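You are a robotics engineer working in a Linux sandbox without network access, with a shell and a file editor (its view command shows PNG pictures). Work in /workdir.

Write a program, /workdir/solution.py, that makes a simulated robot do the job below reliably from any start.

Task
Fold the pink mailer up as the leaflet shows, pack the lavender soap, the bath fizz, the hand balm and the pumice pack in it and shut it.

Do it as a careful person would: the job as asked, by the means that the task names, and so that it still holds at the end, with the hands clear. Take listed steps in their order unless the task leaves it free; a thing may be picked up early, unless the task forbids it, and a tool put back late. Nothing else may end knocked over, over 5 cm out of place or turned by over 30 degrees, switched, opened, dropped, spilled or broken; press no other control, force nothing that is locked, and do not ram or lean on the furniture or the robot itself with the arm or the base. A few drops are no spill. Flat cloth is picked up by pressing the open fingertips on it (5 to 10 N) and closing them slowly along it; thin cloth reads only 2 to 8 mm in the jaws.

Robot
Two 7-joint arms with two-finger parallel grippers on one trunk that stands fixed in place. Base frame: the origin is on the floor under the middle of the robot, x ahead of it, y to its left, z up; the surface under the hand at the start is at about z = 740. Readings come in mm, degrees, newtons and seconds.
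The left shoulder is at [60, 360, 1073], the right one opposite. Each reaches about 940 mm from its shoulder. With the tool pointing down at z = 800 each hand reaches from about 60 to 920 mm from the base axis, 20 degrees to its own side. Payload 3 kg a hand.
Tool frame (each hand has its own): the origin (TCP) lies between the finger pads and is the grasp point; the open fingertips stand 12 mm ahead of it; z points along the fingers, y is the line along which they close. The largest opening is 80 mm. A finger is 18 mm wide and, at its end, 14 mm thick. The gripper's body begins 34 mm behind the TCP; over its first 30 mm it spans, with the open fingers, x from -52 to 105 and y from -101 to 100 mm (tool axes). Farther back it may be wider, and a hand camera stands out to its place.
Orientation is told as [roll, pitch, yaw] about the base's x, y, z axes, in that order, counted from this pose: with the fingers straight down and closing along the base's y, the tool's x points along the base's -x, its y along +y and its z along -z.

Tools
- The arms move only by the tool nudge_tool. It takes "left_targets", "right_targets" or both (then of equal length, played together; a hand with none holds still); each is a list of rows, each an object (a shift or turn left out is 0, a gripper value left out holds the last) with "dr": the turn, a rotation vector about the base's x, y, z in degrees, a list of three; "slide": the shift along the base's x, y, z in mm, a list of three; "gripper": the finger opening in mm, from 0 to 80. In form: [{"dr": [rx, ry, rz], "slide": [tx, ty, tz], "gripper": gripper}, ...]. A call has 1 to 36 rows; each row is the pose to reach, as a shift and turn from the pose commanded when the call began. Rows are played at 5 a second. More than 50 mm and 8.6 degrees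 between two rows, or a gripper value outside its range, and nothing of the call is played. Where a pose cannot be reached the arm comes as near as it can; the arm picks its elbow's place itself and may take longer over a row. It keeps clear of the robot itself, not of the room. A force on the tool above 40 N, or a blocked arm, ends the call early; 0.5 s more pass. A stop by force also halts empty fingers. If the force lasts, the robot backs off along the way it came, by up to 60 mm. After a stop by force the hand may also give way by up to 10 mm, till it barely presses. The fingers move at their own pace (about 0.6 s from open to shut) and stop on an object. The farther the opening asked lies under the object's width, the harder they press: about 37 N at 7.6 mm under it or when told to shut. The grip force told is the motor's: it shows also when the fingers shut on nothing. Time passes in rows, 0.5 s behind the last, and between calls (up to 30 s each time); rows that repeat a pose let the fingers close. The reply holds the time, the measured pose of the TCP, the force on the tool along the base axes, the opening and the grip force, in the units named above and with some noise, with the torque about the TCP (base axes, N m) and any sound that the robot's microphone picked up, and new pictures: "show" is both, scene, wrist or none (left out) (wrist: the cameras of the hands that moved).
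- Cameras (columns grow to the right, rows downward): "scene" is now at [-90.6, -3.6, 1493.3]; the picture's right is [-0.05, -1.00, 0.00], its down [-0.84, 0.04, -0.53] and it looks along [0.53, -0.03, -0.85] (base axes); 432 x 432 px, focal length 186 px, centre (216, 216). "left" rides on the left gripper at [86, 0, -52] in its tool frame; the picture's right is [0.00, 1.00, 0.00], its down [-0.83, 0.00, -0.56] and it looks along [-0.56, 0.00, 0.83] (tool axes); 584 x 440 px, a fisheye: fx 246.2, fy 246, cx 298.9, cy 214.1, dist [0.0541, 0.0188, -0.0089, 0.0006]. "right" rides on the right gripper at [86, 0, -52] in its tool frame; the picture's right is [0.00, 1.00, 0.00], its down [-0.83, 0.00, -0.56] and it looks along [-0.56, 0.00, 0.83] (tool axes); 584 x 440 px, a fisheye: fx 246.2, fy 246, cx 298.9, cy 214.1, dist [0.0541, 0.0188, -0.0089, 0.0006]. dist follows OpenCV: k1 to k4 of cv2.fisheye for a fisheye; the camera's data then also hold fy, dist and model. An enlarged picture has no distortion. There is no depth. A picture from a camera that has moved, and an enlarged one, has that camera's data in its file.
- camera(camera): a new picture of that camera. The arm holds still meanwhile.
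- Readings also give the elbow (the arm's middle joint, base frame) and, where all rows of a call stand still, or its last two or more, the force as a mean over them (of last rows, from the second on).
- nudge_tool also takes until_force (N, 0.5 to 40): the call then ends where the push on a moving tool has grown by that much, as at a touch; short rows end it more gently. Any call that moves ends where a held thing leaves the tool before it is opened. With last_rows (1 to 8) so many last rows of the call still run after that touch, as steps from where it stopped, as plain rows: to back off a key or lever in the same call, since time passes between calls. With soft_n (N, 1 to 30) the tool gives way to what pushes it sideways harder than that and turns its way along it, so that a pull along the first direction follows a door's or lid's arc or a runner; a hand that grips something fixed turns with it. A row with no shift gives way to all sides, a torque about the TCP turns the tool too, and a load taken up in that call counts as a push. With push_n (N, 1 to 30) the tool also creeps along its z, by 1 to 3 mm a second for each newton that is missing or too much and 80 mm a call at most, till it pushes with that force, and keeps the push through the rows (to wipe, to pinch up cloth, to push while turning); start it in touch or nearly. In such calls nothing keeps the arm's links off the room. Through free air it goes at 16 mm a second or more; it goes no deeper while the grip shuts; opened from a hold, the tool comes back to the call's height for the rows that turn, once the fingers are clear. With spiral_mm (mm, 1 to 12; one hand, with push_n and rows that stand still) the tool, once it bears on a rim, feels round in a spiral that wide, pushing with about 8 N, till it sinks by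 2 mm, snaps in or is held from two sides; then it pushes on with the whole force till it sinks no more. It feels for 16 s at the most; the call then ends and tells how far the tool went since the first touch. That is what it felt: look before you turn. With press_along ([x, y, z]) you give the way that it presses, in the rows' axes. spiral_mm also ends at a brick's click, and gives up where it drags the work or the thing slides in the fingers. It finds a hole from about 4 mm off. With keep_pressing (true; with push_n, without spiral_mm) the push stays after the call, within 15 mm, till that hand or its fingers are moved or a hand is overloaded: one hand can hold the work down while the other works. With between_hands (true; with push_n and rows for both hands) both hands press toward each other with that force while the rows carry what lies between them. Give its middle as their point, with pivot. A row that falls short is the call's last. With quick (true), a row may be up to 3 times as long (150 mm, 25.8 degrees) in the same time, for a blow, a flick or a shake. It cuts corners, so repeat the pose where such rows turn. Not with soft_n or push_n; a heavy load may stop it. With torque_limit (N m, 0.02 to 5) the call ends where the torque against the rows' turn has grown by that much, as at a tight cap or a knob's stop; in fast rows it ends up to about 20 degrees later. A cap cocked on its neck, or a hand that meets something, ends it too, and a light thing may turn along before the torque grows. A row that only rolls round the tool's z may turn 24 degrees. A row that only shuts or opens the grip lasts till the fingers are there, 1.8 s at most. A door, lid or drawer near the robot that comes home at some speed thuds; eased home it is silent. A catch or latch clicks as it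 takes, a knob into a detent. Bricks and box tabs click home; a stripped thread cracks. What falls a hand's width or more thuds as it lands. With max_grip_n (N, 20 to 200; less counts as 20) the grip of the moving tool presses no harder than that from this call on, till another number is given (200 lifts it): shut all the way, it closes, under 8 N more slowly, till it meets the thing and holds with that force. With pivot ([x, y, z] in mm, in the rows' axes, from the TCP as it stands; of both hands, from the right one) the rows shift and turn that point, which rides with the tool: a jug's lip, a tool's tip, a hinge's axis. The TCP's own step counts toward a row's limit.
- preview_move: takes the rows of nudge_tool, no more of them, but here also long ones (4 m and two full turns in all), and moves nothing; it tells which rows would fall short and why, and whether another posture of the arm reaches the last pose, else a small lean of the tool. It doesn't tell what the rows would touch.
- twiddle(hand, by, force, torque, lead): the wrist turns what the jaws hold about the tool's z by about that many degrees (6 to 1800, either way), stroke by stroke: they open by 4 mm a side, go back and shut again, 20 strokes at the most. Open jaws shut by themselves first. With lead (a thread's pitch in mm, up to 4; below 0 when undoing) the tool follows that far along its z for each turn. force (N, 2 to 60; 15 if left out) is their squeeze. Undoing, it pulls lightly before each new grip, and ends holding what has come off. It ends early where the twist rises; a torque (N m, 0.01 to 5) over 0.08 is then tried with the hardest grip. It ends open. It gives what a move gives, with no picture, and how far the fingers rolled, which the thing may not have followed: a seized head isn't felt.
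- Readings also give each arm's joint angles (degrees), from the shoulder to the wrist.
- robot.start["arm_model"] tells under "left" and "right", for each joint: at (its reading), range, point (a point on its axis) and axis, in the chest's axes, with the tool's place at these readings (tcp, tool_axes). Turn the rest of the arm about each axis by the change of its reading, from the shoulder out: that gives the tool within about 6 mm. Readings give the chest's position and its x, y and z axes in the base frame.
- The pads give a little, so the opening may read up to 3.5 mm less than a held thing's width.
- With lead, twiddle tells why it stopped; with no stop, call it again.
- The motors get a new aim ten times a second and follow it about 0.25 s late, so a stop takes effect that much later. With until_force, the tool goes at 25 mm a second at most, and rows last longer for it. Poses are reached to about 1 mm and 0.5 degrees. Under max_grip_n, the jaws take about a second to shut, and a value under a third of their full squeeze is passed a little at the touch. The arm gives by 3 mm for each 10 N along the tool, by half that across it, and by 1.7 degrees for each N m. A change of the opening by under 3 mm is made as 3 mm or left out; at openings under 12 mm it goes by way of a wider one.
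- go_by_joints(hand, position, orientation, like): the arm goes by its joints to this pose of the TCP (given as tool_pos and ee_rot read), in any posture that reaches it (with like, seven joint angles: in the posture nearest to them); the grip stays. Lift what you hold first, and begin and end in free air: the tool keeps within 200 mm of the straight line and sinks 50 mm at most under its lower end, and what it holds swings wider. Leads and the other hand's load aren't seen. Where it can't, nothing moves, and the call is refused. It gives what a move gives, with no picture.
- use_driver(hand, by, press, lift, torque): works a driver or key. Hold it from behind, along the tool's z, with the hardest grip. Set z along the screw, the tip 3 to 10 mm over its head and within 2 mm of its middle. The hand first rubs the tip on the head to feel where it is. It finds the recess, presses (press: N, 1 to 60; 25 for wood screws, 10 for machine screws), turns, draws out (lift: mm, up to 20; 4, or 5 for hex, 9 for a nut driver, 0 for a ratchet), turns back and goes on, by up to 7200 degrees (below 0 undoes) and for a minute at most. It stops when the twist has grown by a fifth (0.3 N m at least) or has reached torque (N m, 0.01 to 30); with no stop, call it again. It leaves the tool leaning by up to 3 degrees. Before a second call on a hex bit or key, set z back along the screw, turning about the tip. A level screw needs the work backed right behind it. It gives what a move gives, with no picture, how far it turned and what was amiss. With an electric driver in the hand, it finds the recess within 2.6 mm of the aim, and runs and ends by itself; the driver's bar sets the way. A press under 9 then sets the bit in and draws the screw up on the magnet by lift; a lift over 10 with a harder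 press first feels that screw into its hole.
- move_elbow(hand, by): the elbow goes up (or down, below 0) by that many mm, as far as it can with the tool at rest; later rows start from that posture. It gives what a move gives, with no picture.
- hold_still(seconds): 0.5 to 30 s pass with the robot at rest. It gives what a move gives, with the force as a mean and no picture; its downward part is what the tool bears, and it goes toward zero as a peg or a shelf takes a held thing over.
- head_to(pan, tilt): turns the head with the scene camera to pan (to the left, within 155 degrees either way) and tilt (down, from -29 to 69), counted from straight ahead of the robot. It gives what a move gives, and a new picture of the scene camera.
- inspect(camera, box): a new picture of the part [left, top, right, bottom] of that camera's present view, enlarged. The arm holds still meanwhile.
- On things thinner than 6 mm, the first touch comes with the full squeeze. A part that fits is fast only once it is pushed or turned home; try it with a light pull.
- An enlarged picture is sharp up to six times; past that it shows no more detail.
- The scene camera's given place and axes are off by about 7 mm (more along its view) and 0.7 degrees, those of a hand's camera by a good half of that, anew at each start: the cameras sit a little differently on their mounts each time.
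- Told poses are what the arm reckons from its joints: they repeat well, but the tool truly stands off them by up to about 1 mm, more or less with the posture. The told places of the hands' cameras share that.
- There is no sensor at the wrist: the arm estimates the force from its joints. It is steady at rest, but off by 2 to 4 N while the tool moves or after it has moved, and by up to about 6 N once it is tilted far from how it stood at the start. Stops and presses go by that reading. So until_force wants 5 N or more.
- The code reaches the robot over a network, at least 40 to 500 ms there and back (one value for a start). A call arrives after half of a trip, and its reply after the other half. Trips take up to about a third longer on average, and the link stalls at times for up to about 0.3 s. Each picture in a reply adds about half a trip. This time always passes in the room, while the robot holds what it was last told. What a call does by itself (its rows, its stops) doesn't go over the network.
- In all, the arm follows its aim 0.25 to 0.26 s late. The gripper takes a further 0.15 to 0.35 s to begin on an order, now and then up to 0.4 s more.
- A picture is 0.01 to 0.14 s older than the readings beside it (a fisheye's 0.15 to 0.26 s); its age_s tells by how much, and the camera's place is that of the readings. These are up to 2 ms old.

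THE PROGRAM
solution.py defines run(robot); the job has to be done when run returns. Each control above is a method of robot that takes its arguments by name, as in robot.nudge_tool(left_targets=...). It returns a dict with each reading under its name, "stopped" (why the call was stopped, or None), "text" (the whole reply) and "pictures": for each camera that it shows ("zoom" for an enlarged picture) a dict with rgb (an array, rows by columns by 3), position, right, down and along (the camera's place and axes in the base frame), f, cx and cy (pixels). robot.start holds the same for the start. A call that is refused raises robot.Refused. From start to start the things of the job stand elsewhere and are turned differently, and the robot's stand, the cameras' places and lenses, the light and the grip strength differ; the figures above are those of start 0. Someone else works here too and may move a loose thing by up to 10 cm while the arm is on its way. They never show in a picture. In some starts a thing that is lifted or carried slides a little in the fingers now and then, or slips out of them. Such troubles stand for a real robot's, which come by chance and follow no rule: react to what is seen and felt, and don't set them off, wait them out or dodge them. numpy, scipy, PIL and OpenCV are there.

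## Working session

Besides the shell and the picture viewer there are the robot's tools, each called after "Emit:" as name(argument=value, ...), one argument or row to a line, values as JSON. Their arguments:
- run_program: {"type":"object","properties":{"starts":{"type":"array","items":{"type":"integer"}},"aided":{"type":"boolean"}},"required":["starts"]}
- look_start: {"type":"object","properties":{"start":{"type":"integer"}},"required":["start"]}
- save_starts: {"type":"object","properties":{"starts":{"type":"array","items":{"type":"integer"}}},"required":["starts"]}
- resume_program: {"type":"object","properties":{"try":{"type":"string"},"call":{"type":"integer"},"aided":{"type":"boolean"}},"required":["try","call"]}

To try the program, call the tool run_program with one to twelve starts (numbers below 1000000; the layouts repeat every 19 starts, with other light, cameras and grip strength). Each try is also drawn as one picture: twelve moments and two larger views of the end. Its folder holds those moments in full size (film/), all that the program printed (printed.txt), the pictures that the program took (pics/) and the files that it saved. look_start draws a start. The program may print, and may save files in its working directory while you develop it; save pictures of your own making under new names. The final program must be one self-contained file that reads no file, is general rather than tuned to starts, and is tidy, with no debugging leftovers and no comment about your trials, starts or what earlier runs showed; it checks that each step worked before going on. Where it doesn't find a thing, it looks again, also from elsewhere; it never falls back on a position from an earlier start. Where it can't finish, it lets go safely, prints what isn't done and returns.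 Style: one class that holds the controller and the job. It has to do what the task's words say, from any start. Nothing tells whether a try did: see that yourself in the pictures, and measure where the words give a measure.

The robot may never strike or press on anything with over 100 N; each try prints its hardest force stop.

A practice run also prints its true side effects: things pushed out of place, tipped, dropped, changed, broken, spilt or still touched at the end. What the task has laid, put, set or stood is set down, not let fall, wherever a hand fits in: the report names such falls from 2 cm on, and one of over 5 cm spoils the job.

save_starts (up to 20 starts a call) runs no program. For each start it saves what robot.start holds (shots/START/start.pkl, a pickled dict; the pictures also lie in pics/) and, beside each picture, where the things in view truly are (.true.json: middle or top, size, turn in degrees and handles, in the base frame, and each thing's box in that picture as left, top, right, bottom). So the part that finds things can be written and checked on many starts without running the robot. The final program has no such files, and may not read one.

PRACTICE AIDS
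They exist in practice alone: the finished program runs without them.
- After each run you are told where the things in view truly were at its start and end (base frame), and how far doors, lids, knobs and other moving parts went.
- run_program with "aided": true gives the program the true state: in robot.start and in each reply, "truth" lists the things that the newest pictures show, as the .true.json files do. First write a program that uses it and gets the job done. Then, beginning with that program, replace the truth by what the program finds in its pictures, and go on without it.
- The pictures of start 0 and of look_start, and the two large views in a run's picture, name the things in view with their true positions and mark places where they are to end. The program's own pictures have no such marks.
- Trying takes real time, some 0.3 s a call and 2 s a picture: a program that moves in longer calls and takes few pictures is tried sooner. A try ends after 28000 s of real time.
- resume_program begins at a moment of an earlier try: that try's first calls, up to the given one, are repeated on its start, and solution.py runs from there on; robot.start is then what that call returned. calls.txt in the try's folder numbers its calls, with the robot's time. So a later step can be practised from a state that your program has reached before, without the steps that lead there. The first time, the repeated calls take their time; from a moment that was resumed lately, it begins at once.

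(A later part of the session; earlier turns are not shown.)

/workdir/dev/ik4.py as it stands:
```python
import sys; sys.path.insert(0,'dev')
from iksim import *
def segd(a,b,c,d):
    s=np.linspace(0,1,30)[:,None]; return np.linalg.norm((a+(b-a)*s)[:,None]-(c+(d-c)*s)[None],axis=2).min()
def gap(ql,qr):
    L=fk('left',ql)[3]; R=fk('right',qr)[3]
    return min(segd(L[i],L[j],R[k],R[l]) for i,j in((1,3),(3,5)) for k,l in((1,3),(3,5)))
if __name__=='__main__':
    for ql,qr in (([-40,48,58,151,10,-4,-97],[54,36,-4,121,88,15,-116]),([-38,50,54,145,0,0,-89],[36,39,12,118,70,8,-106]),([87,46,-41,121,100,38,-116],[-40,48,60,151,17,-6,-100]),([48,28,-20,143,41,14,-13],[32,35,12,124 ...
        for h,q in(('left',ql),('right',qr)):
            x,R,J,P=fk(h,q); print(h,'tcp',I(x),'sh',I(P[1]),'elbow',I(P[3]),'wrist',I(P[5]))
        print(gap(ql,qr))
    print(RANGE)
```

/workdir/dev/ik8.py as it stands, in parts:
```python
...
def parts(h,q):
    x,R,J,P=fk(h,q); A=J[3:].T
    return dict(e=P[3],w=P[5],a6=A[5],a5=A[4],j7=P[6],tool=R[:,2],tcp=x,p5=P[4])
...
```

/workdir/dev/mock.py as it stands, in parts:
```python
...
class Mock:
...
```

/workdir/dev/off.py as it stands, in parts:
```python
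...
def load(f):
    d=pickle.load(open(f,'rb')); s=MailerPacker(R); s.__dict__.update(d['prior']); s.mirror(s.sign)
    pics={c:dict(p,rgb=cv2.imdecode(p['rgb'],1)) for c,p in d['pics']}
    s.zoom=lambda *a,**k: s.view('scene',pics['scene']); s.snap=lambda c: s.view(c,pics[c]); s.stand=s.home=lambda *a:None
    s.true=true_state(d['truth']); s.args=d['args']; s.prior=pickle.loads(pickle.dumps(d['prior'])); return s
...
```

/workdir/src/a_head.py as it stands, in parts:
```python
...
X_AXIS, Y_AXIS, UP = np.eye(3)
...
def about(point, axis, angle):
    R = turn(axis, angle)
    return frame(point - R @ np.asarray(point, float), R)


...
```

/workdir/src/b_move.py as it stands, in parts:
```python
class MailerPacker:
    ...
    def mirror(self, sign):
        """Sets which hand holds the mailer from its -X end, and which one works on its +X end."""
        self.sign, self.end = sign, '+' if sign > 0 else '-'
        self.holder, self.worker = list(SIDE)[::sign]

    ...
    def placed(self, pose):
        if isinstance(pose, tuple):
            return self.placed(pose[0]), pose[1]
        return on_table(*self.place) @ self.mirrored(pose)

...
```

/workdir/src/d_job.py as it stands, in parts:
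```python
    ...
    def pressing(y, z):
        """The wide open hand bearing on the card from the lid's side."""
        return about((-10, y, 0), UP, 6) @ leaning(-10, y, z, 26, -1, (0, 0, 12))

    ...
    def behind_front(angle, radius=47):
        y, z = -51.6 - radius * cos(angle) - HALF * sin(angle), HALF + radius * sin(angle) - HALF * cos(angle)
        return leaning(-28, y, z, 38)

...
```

```bash
cd /workdir; cat dev/iksim.py dev/ik8.py; for s in 17 15; do echo "--- $s"; awk '/^== 3 /,/^== 4 /' runs/076_start$s/log.txt | cut -c1-230 | head -42; done
```

```text
"""Kinematic mock with a differential IK, to study the elbow."""
import sys,os,pickle,numpy as np,tempfile
from scipy.spatial.transform import Rotation as Rot
ST=pickle.load(open('/workdir/shots/11/start.pkl','rb')); AM=ST['arm_model']; CH=np.array(ST['chest position'])
DOWN=np.diag([-1.,1,-1])
def rod(a,t):
    K=np.array([[0,-a[2],a[1]],[a[2],0,-a[0]],[-a[1],a[0],0]]); return np.eye(3)+np.sin(t)*K+(1-np.cos(t))*K@K
def fk(h,q):
    m=AM[h]; R=np.eye(3); t=np.zeros(3); P=[]; A=[]
    for p,ax,at,a in zip(np.array(m['point']),np.array(m['axis']),m['at'],q):
        ax=ax/np.linalg.norm(ax); P.append(R@p+t+CH); A.append(R@ax); r=rod(ax,np.radians(a-at)); t=t+R@(p-r@p); R=R@r
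    x=R@m['tcp']+t+CH; P=np.array(P); A=np.array(A)
    return x,R@np.array(m['tool_axes']).T,np.r_[np.cross(A,x-P).T/1000,A.T],P
RANGE=np.array(AM['left']['range']); OPT=dict(gain=0,ref=None,mode='none')
def ik(h,q,x,R):
    q=np.array(q,float)
    for it in range(4):
        p,Q,J,P=fk(h,q); e=np.r_[(x-p)/1000,Rot.from_matrix(R@Q.T).as_rotvec()]
        Ji=J.T@np.linalg.inv(J@J.T+1e-5*np.eye(6)); d=np.degrees(Ji@e)
        if it==0 and OPT['gain']:
            ref=OPT['ref'] if OPT['ref'] is not None else AM[h]['at']
            d+=(np.eye(7)-Ji@J)@(np.array(ref)-q)*OPT['gain']
        q=np.clip(q+d,*RANGE.T)
    return q
class Refused(Exception): pass
class Mock:
    Refused=Refused
    def __init__(s,q=None):
        s.r=dict(ST); s.r['stopped']=None; s.r['text']='time'; s.q={}; s.trace=[]; s.t=0
        for h in('left','right'): s.q[h]=np.array(q or [5,-29,0,153,0,55,5.]); s.upd(h)
        s.start=dict(s.r)
    def upd(s,h):
        p,Q,_,P=fk(h,s.q[h]); s.r[h+'_tool_pos']=p.tolist(); s.r[h+'_ee_rot']=Rot.from_matrix(Q@DOWN).as_euler('xyz',degrees=True).tolist(); s.r[h+'_joint angles']=s.q[h].tolist(); s.r[h+'_elbow']=P[3].tolist()
    def nudge_tool(s,**k):
        s.r['stopped']=None; s.r['text']='time'
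        for h in('left','right'):
            rows=k.get(h+'_targets')
            if not rows: continue
            p0,Q0,_,_=fk(h,s.q[h]); last=np.zeros(6)
            if k.get('until_force') in(6,14,20):
                rows=rows[:max(1,int(len(rows)*(.5 if k['until_force']==6 else .1)))]; s.r['stopped']=s.r['text']='as was asked'
            for r in rows:
                v=np.r_[r['slide'],r['dr']]
                for u in((v+last)/2,v): s.q[h]=ik(h,s.q[h],p0+u[:3],Rot.from_rotvec(u[3:],degrees=True).as_matrix()@Q0)
                last=v
                if 'gripper' in r: s.r[h+'_width']=max(r['gripper'],3)
            s.upd(h)
        f=sys._getframe(1)
        while f.f_code.co_name in('send','play','together','move','rise','grip','pinch','stand','touch'): f=f.f_back
        s.trace.append((f.f_code.co_name,f.f_lineno,[h[0] for h in('left','right') if h+'_targets' in k],s.q['left'].copy(),s.q['right'].copy()))
        return dict(s.r)
    def go_by_joints(s,hand,position,orientation,like):
        s.q[hand]=np.array(like,float)
        for _ in range(5): s.q[hand]=ik(hand,s.q[hand],np.array(position),Rot.from_euler('xyz',orientation,degrees=True).as_matrix()@DOWN)
        s.upd(hand); return dict(s.r)
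    def move_elbow(s,hand,by):
        x,R,_,P=fk(hand,s.q[hand]); z0=P[3][2]
        for _ in range(300):
            q=s.q[hand]; _,_,J,P=fk(hand,q); n=np.linalg.svd(J)[2][-1]; best=max((ik(hand,q+k*n,x,R) for k in(1,-1)),key=lambda q:fk(hand,q)[3][3][2])
            if fk(hand,best)[3][3][2]<=P[3][2] or P[3][2]>z0+by: break
            s.q[hand]=best
        s.upd(hand); return dict(s.r)
    def __getattr__(s,n): return lambda **k: dict(s.r)
def load():
    G={}; src=''.join(open('/workdir/src/'+f+'.py').read() for f in('a_head','b_move','c_see','d_job')); exec(compile(src,'solution.py','exec'),G); C=G['MailerPacker']
    def fit(s,*a,**k):
        for k,v in dict(front=85,back=78,tuck=55).items():
            if s.doubt.get(k,0)>20: s.folds[k]=v
        for k in ('wing+','wing-'):
            if k in s.doubt: s.folds[k]=100
        s.doubt={k:min(d,6) for k,d in s.doubt.items()}; return True
    C.fit=fit; C.seen=lambda s,*a:0; return G,C
def I(q): return '['+' '.join('%4.0f'%x for x in q)+']'
if __name__=='__main__':
    G,C=load()
    for gain,ref in((0,None),(.02,None),(.05,None),(.1,None),(.05,[0,0,0,90,0,73,-45])):
        OPT.update(gain=gain,ref=ref); print('gain',gain,ref)
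        for place,sign in(((478,-67,-2),1),((437,67,-179),-1),((574,60,-179),-1)):
            m=Mock(); s=C(m); s.place=np.array(place,float); s.mirror(sign)
            try: s.raise_walls()
            except RuntimeError as e: pass
            t=[x for x in m.trace if x[0]=='pin_front'][0]; print('  ',I(t[3]),I(t[4]),' | ',' '.join('%s%.0f'%(h,x[3 if h=='l' else 4][2]) for x in m.trace[-12:] for h in x[2]))
import sys; sys.path.insert(0,'dev')
from ik4 import *
def parts(h,q):
    x,R,J,P=fk(h,q); A=J[3:].T
    return dict(e=P[3],w=P[5],a6=A[5],a5=A[4],j7=P[6],tool=R[:,2],tcp=x,p5=P[4])
D=[('contact',[-40,48,58,151,10,-4,-97],[54,36,-4,121,88,15,-116]),('contact',[-38,50,54,145,0,0,-89],[36,39,12,118,70,8,-106]),('near',[-37,49,55,144,6,1,-93],[54,38,-8,117,84,18,-112]),('near',[-38,47,56,144,10,2,-97],[64,40,-19,117,89,25,-113]),
('meet',[17,40,30,126,54,0,-100],[28,24,4,138,97,30,-150]),('meet',[29,22,2,140,95,32,-150],[17,40,32,126,61,-3,-104]),
('block',[18,39,30,126,55,0,-101],[-36,48,58,148,16,-6,-97]),('block',[16,39,30,126,60,1,-107],[-34,48,59,147,22,-6,-101]),('block',[-38,49,57,150,10,-6,-96],[18,41,32,126,52,-4,-95]),('block',[87,46,-41,121,100,38,-116],[-40,48,60,151,17,-6,-100]),
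('jolt',[16,40,31,127,41,-1,-88],[1,21,24,144,88,26,-152]),('jolt',[-36,46,53,135,17,8,-100],[15,46,24,112,23,10,-78])]
if __name__=='__main__':
  for n,ql,qr in D:
    L,R=parts('left',ql),parts('right',qr)
    print(n,'gap %.0f'%gap(ql,qr),'L w',I(L['w']),'a6',L['a6'].round(1),'j7',I(L['j7']),'| R w',I(R['w']),'a6',R['a6'].round(1),'j7',I(R['j7']),' '.join('%.0f'%np.linalg.norm(L['w']+a*80*L['a6']-R['w']-b*80*R['a6']) for a in(1,0,-1) for b in(1,0,-1)))
--- 17
== 3 raise the front and back walls call 74 t=120
 75 t125 get_under_front:952 R[-28 -138 167.9] F[2 -0 -1] w0.0 box[-0 1 1 0]  
  tidied left [7 3 31 142 46 24 -88] 
# f06 get_under_front:954 ok=1 seen 0.83 n585 cpu0.1 at[472 -68 -1] err[0.4 -0.2 -0.3] 
 80 t133 get_under_front:960 L[-10 70 13.7] F[-2 1 1] w80.0 box[-0 0 1 0]  
 81 t137 prise_base:938 R[-28 -132 7.2] F[1 -0 1] w0.0 box[-0 0 1 0]  
 82 t139 prise_base:939 R[-28 -132 0.6] F[1 -0 0] w0.0 box[-0 0 1 0]  TOUCH
 83 t140 prise_base:939 R[-28 -132 1.8] F[1 -0 -0] w0.0 box[-0 0 1 0]  
 84 t143 prise_base:940 L[-10 70 7.1] F[-1 3 1] w80.0 box[0 0 1 0]  TOUCH
 85 t144 prise_base:940 L[-10 70 6.7] F[-5 5 18] w79.8 box[0 0 1 0]  
 86 t146 prise_base:941 R[-29 -122 1.0] F[1 -7 1] w0.0 box[0 0 1 -0]  
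 87 t154 prise_base:942 R[-28 -40 108.3] F[2 -2 -1] w0.0 box[0 22 42 0] ba=52 fr=8 ou-=3 
 88 t156 prise_base:942 R[-29 -33 110.5] F[2 -3 -3] w0.0 box[1 24 43 0] ba=55 fr=7 ou-=3 
 89 t158 prise_base:943 R[-28 -162 63.3] F[1 0 -2] w0.0 box[0 4 19 0] ba=21 fr=3 ou-=3 ou+=3 
 90 t163 get_under_front:965 R[-28 -88 23.0] F[2 1 -0] w0.0 box[0 -0 19 0] ba=21 fr=3 ou-=3 
 91 t168 get_under_front:967 R[-28 -80 40.9] F[2 0 -3] w0.0 box[0 1 23 -0] ba=26 fr=3 
 92 t172 get_under_front:968 L[-10 4 59.9] F[-2 1 -1] w80.0 box[-1 2 23 -0] fr=3 ba=25 
 93 t176 get_under_front:970 L[-9 2 9.0] F[-4 -2 17] w79.8 R[-28 -89 26.1] F[3 -2 -7] w0.0 box[-0 -1 3 0] fr=42 ba=19 
 94 t179 pin_front:976 R[-28 -70 42.1] F[1 -1 -1] w0.0 q[1 21 24] box[2 11 3 1] fr=62 ba=17 NOTE stopped in row 9 (left hand): the force on the tool passed its limit at 40 N (the readings are from after the stop); the commanded po
    q [16 40 31 127 41 -1 -88] [1 21 24 144 88 26 -152]
!! FAILED raise the front and back walls RuntimeError('stopped in row 9 (left hand): the force on the tool passed its limit at 40 N (the readings are from after the stop); the commanded pose is now the measured one')
 95 t180 let_go:459 R[-28 -70 42.3] F[1 -2 -1] w16.0 box[2 11 3 1] fr=62 ba=17 
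 96 t182 let_go:460 R[-28 -104 84.5] F[3 -1 0] w16.0 box[2 11 1 1] fr=34 ba=16 
 97 t184 let_go:461 R[-28 -128 240.7] F[2 1 -1] w16.0 box[2 10 1 1] fr=34 ba=16 
 98 t187 home:440 R[-38 -269 279.2] F[2 1 -1] w16.0 box[2 11 1 1] fr=34 ba=16 
  tidied right [4 -29 0 153 0 55 4] 
100 t190 let_go:459 L[-8 7 7.2] F[-2 3 0] w80.0 box[2 11 1 1] fr=34 ba=17 
101 t192 let_go:460 L[-10 31 56.4] F[-0 2 0] w80.0 box[2 14 16 1] ba=17 fr=34 
102 t194 let_go:461 L[-10 56 240.0] F[-2 1 -1] w80.0 box[2 14 16 1] fr=34 ba=17 
103 t198 home:440 L[-49 390 278.0] F[0 2 -0] w80.0 box[2 14 16 1] fr=34 ba=17 
# f07 insist:1298 ok=1 seen 0.93 n534 cpu2.3 at[475 -50 -0] err[0.2 -2.3 -0.4] fr=32/34(0.9) ba=17/17(0.0)
107 t205 get_under_front:952 R[-28 -137 168.7] F[3 -0 -1] w0.0 box[-0 2 16 0] fr=34 ba=17 
  tidied left [8 2 28 143 48 25 -90] 
# f08 get_under_front:954 ok=1 seen 0.79 n532 cpu0.2 at[475 -50 -0] err[0.3 -2.0 -0.4] B=18/?(0.0) fr=32/34(0.9) ba=17/17(0.0)
112 t212 get_under_front:960 L[-10 70 14.6] F[-2 3 0] w80.0 box[-0 2 16 0] ba=17 fr=34 
113 t214 get_under_front:964 L[-11 70 7.3] F[-2 3 1] w80.0 box[-0 2 16 0] ba=17 fr=34 TOUCH
114 t216 get_under_front:964 L[-10 70 6.8] F[-4 3 18] w80.0 box[-0 2 16 0] ba=17 fr=34 
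115 t218 get_under_front:965 R[-28 -88 21.9] F[2 1 -0] w0.0 box[-0 2 16 0] ba=17 fr=34 ou-=3 
116 t222 get_under_front:967 R[-28 -80 40.1] F[2 -1 -2] w0.0 box[-0 4 20 0] ba=23 fr=34 ou-=3 
117 t226 get_under_front:968 L[-9 3 59.7] F[-2 4 0] w80.0 box[-0 4 21 0] fr=34 ba=22 
118 t230 get_under_front:970 L[-9 4 6.8] F[-4 1 14] w80.0 R[-28 -90 26.1] F[3 -1 -1] w0.0 box[-0 -3 0 0] fr=50 ba=14 
119 t235 pin_front:976 R[-28 -26 30.3] F[3 -6 5] w0.0 q[28 24 4] box[-0 -1 0 0] fr=136 ba=14 fe-=-3 fe+=-3 
--- 15
== 3 raise the front and back walls call 74 t=102
 75 t106 get_under_front:952 L[-27 -138 167.2] F[-1 -2 -0] w0.0 box[0 0 1 0]  
  tidied right [13 0 28 145 50 22 -88] 
# f06 get_under_front:954 ok=1 seen 0.85 n585 cpu0.2 at[452 68 179] err[-0.6 0.3 -0.0] 
 80 t112 get_under_front:960 R[-10 70 14.4] F[0 1 1] w79.8 box[0 0 1 -0]  
 81 t116 prise_base:938 L[-28 -132 7.9] F[-1 -1 0] w0.0 box[0 0 1 -0]  
 82 t118 prise_base:939 L[-28 -132 0.9] F[-1 -2 2] w0.0 box[0 0 1 -0]  TOUCH
 83 t119 prise_base:939 L[-27 -132 2.2] F[-1 -1 0] w0.0 box[0 0 1 -0]  
 84 t122 prise_base:940 R[-10 70 7.4] F[0 1 3] w79.8 box[0 0 1 -0]  TOUCH
 85 t123 prise_base:940 R[-10 70 7.0] F[-2 0 20] w80.1 box[0 0 1 -0]  
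 86 t125 prise_base:941 L[-28 -122 1.0] F[-1 -8 0] w0.0 box[0 0 1 -0]  
 87 t133 prise_base:942 L[-28 -40 108.0] F[-1 -3 -1] w0.0 box[1 22 42 -0] ba=52 fr=7 ou+=3 
 88 t134 prise_base:942 L[-29 -34 110.9] F[-3 -3 -1] w0.0 box[1 24 43 -0] ba=55 fr=6 
 89 t136 prise_base:943 L[-28 -162 63.4] F[-1 0 -1] w0.0 box[1 4 19 0] ba=20 ou+=3 ou-=3 
 90 t140 get_under_front:965 L[-29 -88 22.4] F[-1 -0 -1] w0.0 box[1 -0 19 0] ba=21 ou+=3 
 91 t144 get_under_front:967 L[-28 -80 40.3] F[0 -1 -1] w0.0 box[1 1 23 0] ba=26 ou+=3 
 92 t148 get_under_front:968 R[-9 4 59.6] F[0 1 0] w79.8 box[-0 3 23 0] ba=25 
 93 t152 get_under_front:970 R[-9 3 8.7] F[-0 -4 19] w79.8 L[-28 -89 25.5] F[1 -2 -4] w0.0 box[-0 0 3 -0] fr=42 ba=18 
 94 t158 pin_front:976 L[-28 -23 30.3] F[-2 -2 4] w0.0 q[-38 49 56] box[-0 4 0 -0] fr=135 ba=15 
 95 t160 pin_front:977 L[-28 -22 27.1] F[-1 -0 5] w0.0 q[-37 50 56] box[0 7 0 -0] fr=136 ba=16 fe+=-4 fe-=-4 TOUCH
 96 t162 pin_front:979 L[-27 -22 22.0] F[-1 -1 16] w0.0 q[-37 51 55] box[0 7 0 -0] fr=141 ba=16 fe+=-12 fe-=-12 
 97 t163 pin_front:980 R[-10 60 99.2] F[1 -2 0] w79.8 q[13 19 33] box[0 7 0 -0] fr=142 fe+=-12 ba=16 fe-=-12 
  elbow right [13 19 33 139 55 8 -94] None ['right hand out of reach, approached as far as the arm can: row 1']
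 99 t168 raise_back:998 R[-14 250 34.5] F[1 -1 2] w0.0 box[0 5 0 -0] fr=142 fe+=-12 ba=18 fe-=-12 
100 t172 raise_back:999 R[-14 91 185.2] F[1 1 -0] w0.0 box[0 5 0 -0] fr=142 li=9 fe+=-12 ba=75 fe-=-12 
101 t176 raise_back:1001 R[-14 64 44.0] F[0 5 1] w0.0 box[0 5 0 -0] ba=92 fr=142 fe+=-12 
102 t178 raise_back:1002 R[-14 27 37.6] F[1 9 5] w0.0 box[1 4 0 -0] ba=133 fr=142 li=-10 fe+=-12 
103 t180 raise_back:1003 R[-13 26 36.6] F[-1 4 6] w0.0 box[1 4 0 -0] ba=134 fr=139 li=-11 fe+=-8 TOUCH
104 t181 raise_back:1004 R[-13 23 32.4] F[-1 1 26] w0.0 box[1 4 0 -0] ba=140 fr=140 li=-22 fe+=-8 be+=-5 be-=-5 
106 t190 raise_back:1006 R[-16 224 113.9] F[0 -1 -1] w0.0 box[0 6 0 -0] fr=138 fe+=-5 ba=80 li=-10 fe-=-5 
107 t193 raise_walls:1014 L[-28 -117 95.2] F[1 -0 0] w0.0 q[-57 18 75] box[1 25 1 -2] fr=85 li=-10 ba=79 
108 t196 home:440 L[-27 -182 156.3] F[-1 1 -1] w0.0 q[-112 17 124] R[-16 373 278.7] F[1 -1 1] w0.0 box[1 10 1 -2] fr=85 li=-10 ba=79 
  tidied left [5 -29 0 153 -0 55 5] 
  tidied right [5 -29 -0 153 -0 55 5] 
# f07 raise_walls:1018 ok=1 seen 0.86 n472 cpu0.6 at[453 35 181] err[0.3 0.0 0.1] fr=84/85(0.6) ba=78/79(0.8) li=-9/-10(0.2)
== 4 turn the mailer round call 113 t=203
```

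```bash
cd /workdir; cat > dev/ik10.py <<'E'
import sys; sys.path.insert(0,'dev')
from ik8 import *
G,C=load(); mv=G['moved']; about=G['about']; Y=G['Y_AXIS']; fr=G['frame']; UP=G['UP']
def solve(h,q,M):
    q=np.array(q,float)
    for _ in range(8): q=ik(h,q,M[:3,3],M[:3,:3])
    return q
def family(h,q,M,q3s):
    out=[]; q=solve(h,q,M)
    for d in(1,-1):
        p=q.copy(); n0=None
        for _ in range(110):
            n=np.linalg.svd(fk(h,p)[2])[2][-1]
            n*=np.sign(n@n0) if n0 is not None else d*np.sign(n[2]); n0=n; p=ik(h,p+2*n,M[:3,3],M[:3,:3]); out.append(p)
    out=np.array([p for p in out if -30<p[5] and np.linalg.norm(fk(h,p)[0]-M[:3,3])<1])
    return [out[np.abs(out[:,4]-v).argmin()] for v in q3s]
def bulge(h,q):
    p=parts(h,q); s=-1 if h=='left' else 1
    return np.array([p['w']+s*80*p['a6']+(p['e']-p['w'])*t for t in(0,.15,.3)]+[p['w']+s*40*p['a6'],p['w']])
def dist(ql,qr): return np.linalg.norm(bulge('left',ql)[:,None]-bulge('right',qr)[None],axis=2).min()
if __name__=='__main__':
  print([(n,int(dist(a,b))) for n,a,b in D])
  for x in(440,574):
    m=Mock(); s=C(m); s.place=np.array((x,67,-179.)); s.mirror(-1)
    for hy,hx in((0,0),(14,0),(14,-25)):
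      H=family('right',[18,41,32,126,52,-4,-95],s.placed(fr((hx,hy*.8,0))@about((-10,5,0),UP,hy)@C.pressing(5,7)),(40,60,88))
      for dx,lean in((0,0),(70,0),(70,18),(70,25)):
        M=C.behind_front(139); c=mv(M,(-7.5,0,11.5)); M=fr((dx,0,0))@about(c,Y,lean)@M
        W=family('left',[-38,49,57,150,10,-6,-96],s.placed(M),(-20,15,50,95))
        print(x,'hy',hy,hx,'w',dx,lean,' | '.join('q3=%.0f q6=%.0f: '%(w[2],w[5])+' '.join('%.0f'%dist(w,h) for h in H) for w in W))
E
time python3 dev/ik10.py; grep -h "pin_front:976" runs/076_*/log.txt | cut -c1-110; grep -h "elbow.*None" runs/076_start1[0-6]/log.txt | cut -c1-60 | head -20
```

```text
[('contact', 110), ('contact', 113), ('near', 111), ('near', 113), ('meet', 106), ('meet', 107), ('block', 104), ('block', 108), ('block', 106), ('block', 112), ('jolt', 165), ('jolt', 163)]
440 hy 0 0 w 0 0 q3=49 q6=-12: 153 146 155 | q3=58 q6=-12: 112 97 101 | q3=66 q6=-12: 112 82 64 | q3=72 q6=-23: 129 101 86
440 hy 0 0 w 70 0 q3=51 q6=-2: 151 130 122 | q3=55 q6=-2: 132 102 82 | q3=56 q6=2: 153 122 90 | q3=-17 q6=40: 159 128 104
440 hy 0 0 w 70 18 q3=57 q6=21: 185 156 135 | q3=52 q6=21: 178 145 116 | q3=34 q6=31: 196 163 131 | q3=-58 q6=80: 165 134 107
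440 hy 0 0 w 70 25 q3=58 q6=30: 203 173 148 | q3=51 q6=29: 197 164 134 | q3=25 q6=41: 214 182 150 | q3=-61 q6=90: 168 137 108
440 hy 14 0 w 0 0 q3=49 q6=-12: 152 139 158 | q3=58 q6=-12: 120 94 104 | q3=66 q6=-12: 131 88 66 | q3=72 q6=-23: 145 105 88
440 hy 14 0 w 70 0 q3=51 q6=-2: 161 130 125 | q3=55 q6=-2: 150 108 84 | q3=56 q6=2: 172 129 91 | q3=-17 q6=40: 177 135 105
440 hy 14 0 w 70 18 q3=57 q6=21: 201 161 137 | q3=52 q6=21: 198 154 117 | q3=34 q6=31: 216 173 131 | q3=-58 q6=80: 184 143 113
440 hy 14 0 w 70 25 q3=58 q6=30: 220 179 150 | q3=51 q6=29: 219 174 135 | q3=25 q6=41: 236 192 150 | q3=-61 q6=90: 188 146 108
440 hy 14 -25 w 0 0 q3=49 q6=-12: 154 133 134 | q3=58 q6=-12: 128 93 87 | q3=66 q6=-12: 147 103 83 | q3=72 q6=-23: 162 118 101
440 hy 14 -25 w 70 0 q3=51 q6=-2: 173 137 126 | q3=55 q6=-2: 169 123 104 | q3=56 q6=2: 192 147 126 | q3=-17 q6=40: 197 152 132
440 hy 14 -25 w 70 18 q3=57 q6=21: 218 175 158 | q3=52 q6=21: 219 172 151 | q3=34 q6=31: 238 192 171 | q3=-58 q6=80: 202 158 140
440 hy 14 -25 w 70 25 q3=58 q6=30: 238 194 176 | q3=51 q6=29: 240 194 172 | q3=25 q6=41: 258 212 190 | q3=-61 q6=90: 206 162 143
574 hy 0 0 w 0 0 q3=51 q6=7: 147 141 142 | q3=51 q6=6: 109 97 94 | q3=43 q6=12: 105 83 73 | q3=-37 q6=53: 118 97 83
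574 hy 0 0 w 70 0 q3=52 q6=16: 146 129 122 | q3=45 q6=15: 129 106 94 | q3=28 q6=24: 146 120 104 | q3=-45 q6=62: 144 119 105
574 hy 0 0 w 70 18 q3=57 q6=39: 180 158 146 | q3=41 q6=38: 174 149 134 | q3=8 q6=50: 181 156 141 | q3=-58 q6=88: 138 115 102
574 hy 0 0 w 70 25 q3=59 q6=47: 198 175 161 | q3=40 q6=46: 193 168 153 | q3=3 q6=59: 192 167 151 | q3=-60 q6=96: 142 118 104
574 hy 14 0 w 0 0 q3=51 q6=7: 145 135 136 | q3=51 q6=6: 114 96 91 | q3=43 q6=12: 120 93 78 | q3=-37 q6=53: 132 106 91
574 hy 14 0 w 70 0 q3=52 q6=16: 154 133 123 | q3=45 q6=15: 144 117 100 | q3=28 q6=24: 164 137 116 | q3=-45 q6=62: 161 134 116
574 hy 14 0 w 70 18 q3=57 q6=39: 194 169 153 | q3=41 q6=38: 192 164 144 | q3=8 q6=50: 201 172 152 | q3=-58 q6=88: 157 130 112
574 hy 14 0 w 70 25 q3=59 q6=47: 213 187 169 | q3=40 q6=46: 212 184 164 | q3=3 q6=59: 212 183 163 | q3=-60 q6=96: 163 135 115
574 hy 14 -25 w 0 0 q3=51 q6=7: 144 130 128 | q3=51 q6=6: 120 97 87 | q3=43 q6=12: 134 105 85 | q3=-37 q6=53: 143 117 99
574 hy 14 -25 w 70 0 q3=52 q6=16: 164 140 126 | q3=45 q6=15: 159 131 110 | q3=28 q6=24: 180 152 131 | q3=-45 q6=62: 172 145 126
574 hy 14 -25 w 70 18 q3=57 q6=39: 209 181 162 | q3=41 q6=38: 210 181 159 | q3=8 q6=50: 217 187 165 | q3=-58 q6=88: 173 143 122
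574 hy 14 -25 w 70 25 q3=59 q6=47: 229 201 181 | q3=40 q6=46: 229 200 179 | q3=3 q6=59: 226 197 177 | q3=-60 q6=96: 180 150 128
105 t154 pin_front:976 L[-29 -22 30.3] F[-0 -4 5] w0.0 q[-23 42 32] box[1 9 0 -0] fr=131 ba=16 
108 t185 pin_front:976 R[-28 -23 30.3] F[0 -3 6] w0.0 q[-31 45 41] box[1 4 0 -0] fr=135 ba=15 
 85 t128 pin_front:976 L[-28 -23 30.5] F[5 -1 6] w0.0 q[-38 49 57] box[0 4 0 -0] fr=134 ba=15 
110 t175 pin_front:976 L[-28 -31 35.3] F[1 -1 2] w0.0 q[29 22 2] box[-1 -1 0 0] fr=128 ba=14 NOTE left hand ou
133 t221 pin_front:976 L[-28 -24 29.6] F[2 -6 7] w0.0 q[-34 49 56] box[-1 -1 0 0] fr=138 ba=13 fe+=-5 fe-=-5 
105 t152 pin_front:976 L[-28 -60 43.8] F[-0 -1 -0] w0.0 q[-36 46 53] box[4 16 2 -1] fr=67 ba=17 NOTE stopped i
130 t202 pin_front:976 L[-28 -25 30.4] F[-0 -7 4] w0.0 q[6 35 22] box[1 -2 0 -0] fr=137 ba=14 fe+=-4 fe-=-4 
 94 t158 pin_front:976 L[-28 -23 30.3] F[-2 -2 4] w0.0 q[-38 49 56] box[-0 4 0 -0] fr=135 ba=15 
106 t150 pin_front:976 L[-28 -23 30.1] F[0 -3 4] w0.0 q[-30 47 38] box[-1 4 0 -0] fr=135 ba=15 
 94 t179 pin_front:976 R[-28 -70 42.1] F[1 -1 -1] w0.0 q[1 21 24] box[2 11 3 1] fr=62 ba=17 NOTE stopped in ro
119 t235 pin_front:976 R[-28 -26 30.3] F[3 -6 5] w0.0 q[28 24 4] box[-0 -1 0 0] fr=136 ba=14 fe-=-3 fe+=-3 
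143 t290 pin_front:976 R[-28 -34 36.4] F[1 -2 3] w0.0 q[-36 48 58] box[-0 1 0 0] fr=123 ba=14 NOTE stopped in 
167 t346 pin_front:976 R[-29 -38 39.5] F[3 -1 -1] w0.0 q[-34 48 59] box[0 7 1 -1] fr=109 ba=15 NOTE stopped in
 95 t140 pin_front:976 R[-28 -23 30.0] F[-3 -2 5] w0.0 q[-25 43 33] box[-1 7 0 -1] fr=133 ba=15 
 86 t150 pin_front:976 R[-28 -23 30.5] F[1 -3 3] w0.0 q[-36 51 46] box[-1 3 0 -1] fr=135 ba=14 
 96 t167 pin_front:976 L[-28 -23 30.1] F[0 -1 4] w0.0 q[-32 46 43] box[0 5 0 -0] fr=134 ba=15 
 95 t169 pin_front:976 L[-28 -22 30.3] F[3 -4 4] w0.0 q[-38 49 55] box[0 6 0 -0] fr=133 ba=15 
 94 t144 pin_front:976 R[-28 -22 30.4] F[-2 -2 4] w0.0 q[-35 48 45] box[-0 7 0 0] fr=132 ba=15 
  elbow right [16 17 32 141 59 9 -99] None ['right hand out 
  elbow right [-29 8 45 140 73 47 -133] None ['right hand ou
  elbow left [36 5 -22 141 77 55 -136] None ['left hand out 
  elbow left [15 18 33 141 59 9 -99] None ['left hand out of
  elbow left [-23 11 37 136 71 48 -133] None ['left hand out
  elbow right [12 18 32 139 58 9 -98] None ['right hand out 
  elbow right [-41 14 55 137 67 45 -131] None ['right hand o
  elbow right [15 28 18 121 39 22 -92] None ['right hand out
  elbow right [-22 18 35 128 64 47 -128] None ['right hand o
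  elbow right [13 19 33 139 55 8 -94] None ['right hand out 
  elbow right [-26 11 40 136 71 48 -132] None ['right hand o
  elbow right [15 17 32 141 60 9 -98] None ['right hand out 
  elbow right [-36 14 51 136 67 45 -130] None ['right hand o
real	0m8.988s
user	0m9.148s
sys	0m0.024s
```

```bash
cd /workdir; cat > dev/ik11.py <<'E'
import sys; sys.path.insert(0,'dev')
from ik10 import *
print(RANGE.tolist())
for x in(440,574):
    m=Mock(); s=C(m); s.place=np.array((x,67,-179.)); s.mirror(-1)
    Ws={}
    for dx,lean,yaw in((0,16,0),(0,16,12),(0,0,25),(45,16,0),(45,16,12),(70,16,0)):
        M=C.behind_front(139); c=mv(M,(-7.5,0,11.5)); M=fr((dx,0,0))@about(c,UP,yaw)@about(c,Y,lean)@M
        Ws[dx,lean,yaw]=family('left',[-38,49,57,150,10,-6,-96],s.placed(M),(15,50,95))
    for hy,hx in((0,0),(14,0),(14,-20),(24,-20),('back',-15),('back',15)):
      M=G['leaning'](hx,24,34,36,-1) if hy=='back' else fr((hx,hy*.8,0))@about((-10,5,0),UP,hy)@C.pressing(5,7)
      H=family('right',[18,41,32,126,52,-4,-95],s.placed(M),(40,60,88))
      print(x,'holder',hy,hx,I(H[1]))
      for k,W in Ws.items(): print('    w',k,' | '.join('q3=%.0f q6=%.0f: '%(w[2],w[5])+' '.join('%.0f'%dist(w,h) for h in H) for w in W))
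E
time python3 dev/ik11.py
```

```text
[[-164.0, 164.0], [-99.0, 99.0], [-164.0, 164.0], [6.0, 174.0], [-164.0, 164.0], [-33.0, 179.0], [-209.0, 119.0]]
440 holder 0 0 [  19   40   34  127   59   -4 -103]
    w (0, 16, 0) q3=57 q6=9: 134 108 95 | q3=53 q6=16: 140 107 79 | q3=-51 q6=65: 149 117 91
    w (0, 16, 12) q3=54 q6=22: 141 111 89 | q3=35 q6=32: 149 116 84 | q3=-61 q6=81: 125 96 72
    w (0, 0, 25) q3=55 q6=14: 129 100 83 | q3=43 q6=23: 135 102 71 | q3=-51 q6=65: 140 111 83
    w (45, 16, 0) q3=55 q6=15: 156 125 100 | q3=43 q6=24: 173 139 107 | q3=-55 q6=73: 158 128 102
    w (45, 16, 12) q3=50 q6=27: 170 137 107 | q3=24 q6=39: 186 153 119 | q3=-65 q6=90: 137 106 79
    w (70, 16, 0) q3=52 q6=19: 173 140 111 | q3=36 q6=28: 191 158 126 | q3=-56 q6=76: 165 135 108
440 holder 14 0 [  11   45   43  129   61  -18  -95]
    w (0, 16, 0) q3=57 q6=9: 149 111 97 | q3=53 q6=16: 161 116 80 | q3=-51 q6=65: 166 127 92
    w (0, 16, 12) q3=54 q6=22: 159 117 91 | q3=35 q6=32: 172 127 84 | q3=-61 q6=81: 143 105 78
    w (0, 0, 25) q3=55 q6=14: 145 105 86 | q3=43 q6=23: 158 112 72 | q3=-51 q6=65: 157 121 84
    w (45, 16, 0) q3=55 q6=15: 175 132 102 | q3=43 q6=24: 193 149 107 | q3=-55 q6=73: 176 136 106
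    w (45, 16, 12) q3=50 q6=27: 191 146 108 | q3=24 q6=39: 207 163 118 | q3=-65 q6=90: 156 115 87
    w (70, 16, 0) q3=52 q6=19: 193 149 112 | q3=36 q6=28: 211 168 126 | q3=-56 q6=76: 184 143 115
440 holder 14 -20 [   8   48   48  131   60  -23  -95]
    w (0, 16, 0) q3=57 q6=9: 161 118 101 | q3=53 q6=16: 177 130 104 | q3=-51 q6=65: 177 139 114
    w (0, 16, 12) q3=54 q6=22: 175 128 106 | q3=35 q6=32: 190 143 115 | q3=-61 q6=81: 155 114 99
    w (0, 0, 25) q3=55 q6=14: 159 114 94 | q3=43 q6=23: 175 128 101 | q3=-51 q6=65: 168 129 109
    w (45, 16, 0) q3=55 q6=15: 191 144 121 | q3=43 q6=24: 209 163 139 | q3=-55 q6=73: 189 147 129
    w (45, 16, 12) q3=50 q6=27: 208 161 135 | q3=24 q6=39: 226 179 153 | q3=-65 q6=90: 172 127 106
    w (70, 16, 0) q3=52 q6=19: 211 164 138 | q3=36 q6=28: 229 183 157 | q3=-56 q6=76: 198 155 135
440 holder 24 -20 [   8   50   49  132   56  -30  -83]
    w (0, 16, 0) q3=57 q6=9: 175 131 131 | q3=53 q6=16: 191 147 147 | q3=-51 q6=65: 190 152 152
    w (0, 16, 12) q3=54 q6=22: 190 144 144 | q3=35 q6=32: 205 161 161 | q3=-61 q6=81: 170 129 129
    w (0, 0, 25) q3=55 q6=14: 174 129 129 | q3=43 q6=23: 190 145 145 | q3=-51 q6=65: 180 143 143
    w (45, 16, 0) q3=55 q6=15: 206 161 161 | q3=43 q6=24: 225 180 180 | q3=-55 q6=73: 203 162 162
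    w (45, 16, 12) q3=50 q6=27: 225 179 179 | q3=24 q6=39: 242 197 197 | q3=-65 q6=90: 187 144 144
    w (70, 16, 0) q3=52 q6=19: 226 181 181 | q3=36 q6=28: 243 201 201 | q3=-56 q6=76: 213 171 171
440 holder back -15 [ -10   49   57  133   61   -9 -124]
    w (0, 16, 0) q3=57 q6=9: 176 164 171 | q3=53 q6=16: 164 141 136 | q3=-51 q6=65: 161 135 130
    w (0, 16, 12) q3=54 q6=22: 174 156 156 | q3=35 q6=32: 165 137 125 | q3=-61 q6=81: 138 117 107
    w (0, 0, 25) q3=55 q6=14: 166 152 157 | q3=43 q6=23: 154 128 121 | q3=-51 q6=65: 149 122 115
    w (45, 16, 0) q3=55 q6=15: 187 166 162 | q3=43 q6=24: 186 157 140 | q3=-55 q6=73: 166 141 128
    w (45, 16, 12) q3=50 q6=27: 192 166 154 | q3=24 q6=39: 193 160 137 | q3=-65 q6=90: 138 111 104
    w (70, 16, 0) q3=52 q6=19: 196 171 160 | q3=36 q6=28: 202 170 148 | q3=-56 q6=76: 169 141 131
440 holder back 15 [  -5   45   50  129   60   -2 -122]
    w (0, 16, 0) q3=57 q6=9: 175 169 175 | q3=53 q6=16: 154 138 137 | q3=-51 q6=65: 150 133 127
    w (0, 16, 12) q3=54 q6=22: 168 157 159 | q3=35 q6=32: 150 130 123 | q3=-61 q6=81: 132 112 107
    w (0, 0, 25) q3=55 q6=14: 163 155 161 | q3=43 q6=23: 142 124 122 | q3=-51 q6=65: 137 119 111
    w (45, 16, 0) q3=55 q6=15: 178 164 163 | q3=43 q6=24: 170 148 136 | q3=-55 q6=73: 157 135 125
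    w (45, 16, 12) q3=50 q6=27: 179 159 152 | q3=24 q6=39: 173 147 131 | q3=-65 q6=90: 126 108 105
    w (70, 16, 0) q3=52 q6=19: 184 165 158 | q3=36 q6=28: 183 158 142 | q3=-56 q6=76: 156 136 126
574 holder 0 0 [  40   44    1  107   60   20 -101]
    w (0, 16, 0) q3=47 q6=26: 130 110 100 | q3=23 q6=37: 133 109 94 | q3=-57 q6=82: 119 97 83
    w (0, 16, 12) q3=42 q6=38: 137 114 101 | q3=6 q6=51: 143 118 102 | q3=-65 q6=95: 103 80 67
    w (0, 0, 25) q3=43 q6=31: 124 102 91 | q3=11 q6=43: 129 104 88 | q3=-62 q6=87: 102 79 66
    w (45, 16, 0) q3=43 q6=32: 152 129 115 | q3=15 q6=43: 164 139 123 | q3=-57 q6=85: 129 109 98
    w (45, 16, 12) q3=38 q6=44: 166 141 126 | q3=-0 q6=57: 168 143 128 | q3=-64 q6=97: 118 96 83
    w (70, 16, 0) q3=42 q6=35: 168 144 129 | q3=10 q6=47: 178 153 138 | q3=-57 q6=86: 137 115 103
574 holder 14 0 [  34   43    8  110   60    9  -90]
    w (0, 16, 0) q3=47 q6=26: 143 118 104 | q3=23 q6=37: 152 123 104 | q3=-57 q6=82: 132 107 90
    w (0, 16, 12) q3=42 q6=38: 154 126 109 | q3=6 q6=51: 163 134 114 | q3=-65 q6=95: 119 92 75
    w (0, 0, 25) q3=43 q6=31: 139 113 97 | q3=11 q6=43: 149 120 100 | q3=-62 q6=87: 116 90 73
    w (45, 16, 0) q3=43 q6=32: 169 141 123 | q3=15 q6=43: 185 156 135 | q3=-57 q6=85: 147 121 106
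    w (45, 16, 12) q3=38 q6=44: 185 156 137 | q3=-0 q6=57: 188 159 139 | q3=-64 q6=97: 138 111 93
    w (70, 16, 0) q3=42 q6=35: 187 158 139 | q3=10 q6=47: 197 169 149 | q3=-57 q6=86: 157 130 112
574 holder 14 -20 [  31   42   13  114   60    5  -91]
    w (0, 16, 0) q3=47 q6=26: 153 126 108 | q3=23 q6=37: 166 136 114 | q3=-57 q6=82: 140 114 95
    w (0, 16, 12) q3=42 q6=38: 166 137 117 | q3=6 q6=51: 177 148 126 | q3=-65 q6=95: 128 102 84
    w (0, 0, 25) q3=43 q6=31: 150 122 103 | q3=11 q6=43: 164 135 112 | q3=-62 q6=87: 125 98 80
    w (45, 16, 0) q3=43 q6=32: 182 154 133 | q3=15 q6=43: 197 168 147 | q3=-57 q6=85: 157 130 111
    w (45, 16, 12) q3=38 q6=44: 200 171 148 | q3=-0 q6=57: 201 172 149 | q3=-64 q6=97: 150 122 101
    w (70, 16, 0) q3=42 q6=35: 201 172 150 | q3=10 q6=47: 210 181 159 | q3=-57 q6=86: 168 140 119
574 holder 24 -20 [  29   43   17  115   60   -2  -82]
    w (0, 16, 0) q3=47 q6=26: 165 132 110 | q3=23 q6=37: 180 147 119 | q3=-57 q6=82: 152 121 98
    w (0, 16, 12) q3=42 q6=38: 180 146 121 | q3=6 q6=51: 192 158 132 | q3=-65 q6=95: 143 111 87
    w (0, 0, 25) q3=43 q6=31: 164 131 106 | q3=11 q6=43: 180 146 118 | q3=-62 q6=87: 138 106 83
    w (45, 16, 0) q3=43 q6=32: 196 163 137 | q3=15 q6=43: 213 178 152 | q3=-57 q6=85: 173 141 116
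    w (45, 16, 12) q3=38 q6=44: 215 181 153 | q3=-0 q6=57: 218 183 155 | q3=-64 q6=97: 168 134 108
    w (70, 16, 0) q3=42 q6=35: 216 182 155 | q3=10 q6=47: 226 192 164 | q3=-57 q6=86: 185 152 125
574 holder back -15 [  15   41   23  113   60   19 -117]
    w (0, 16, 0) q3=47 q6=26: 176 166 163 | q3=23 q6=37: 165 148 140 | q3=-57 q6=82: 144 130 124
    w (0, 16, 12) q3=42 q6=38: 175 160 154 | q3=6 q6=51: 166 146 136 | q3=-65 q6=95: 120 110 108
    w (0, 0, 25) q3=43 q6=31: 166 154 150 | q3=11 q6=43: 155 137 128 | q3=-62 q6=87: 125 114 107
    w (45, 16, 0) q3=43 q6=32: 188 172 164 | q3=15 q6=43: 186 165 154 | q3=-57 q6=85: 146 131 127
    w (45, 16, 12) q3=38 q6=44: 193 174 164 | q3=-0 q6=57: 186 166 155 | q3=-64 q6=97: 130 113 107
    w (70, 16, 0) q3=42 q6=35: 198 180 171 | q3=10 q6=47: 199 179 166 | q3=-57 q6=86: 151 134 127
574 holder back 15 [  20   43   15  107   60   24 -116]
    w (0, 16, 0) q3=47 q6=26: 175 169 168 | q3=23 q6=37: 156 144 140 | q3=-57 q6=82: 140 130 127
    w (0, 16, 12) q3=42 q6=38: 168 159 155 | q3=6 q6=51: 152 138 131 | q3=-65 q6=95: 122 113 108
    w (0, 0, 25) q3=43 q6=31: 163 155 154 | q3=11 q6=43: 144 131 125 | q3=-62 q6=87: 124 113 110
    w (45, 16, 0) q3=43 q6=32: 179 168 163 | q3=15 q6=43: 171 155 146 | q3=-57 q6=85: 143 134 127
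    w (45, 16, 12) q3=38 q6=44: 180 166 158 | q3=-0 q6=57: 173 156 145 | q3=-64 q6=97: 124 113 110
    w (70, 16, 0) q3=42 q6=35: 186 173 166 | q3=10 q6=47: 183 165 155 | q3=-57 q6=86: 145 133 129
real	0m7.714s
user	0m7.817s
sys	0m0.052s
```

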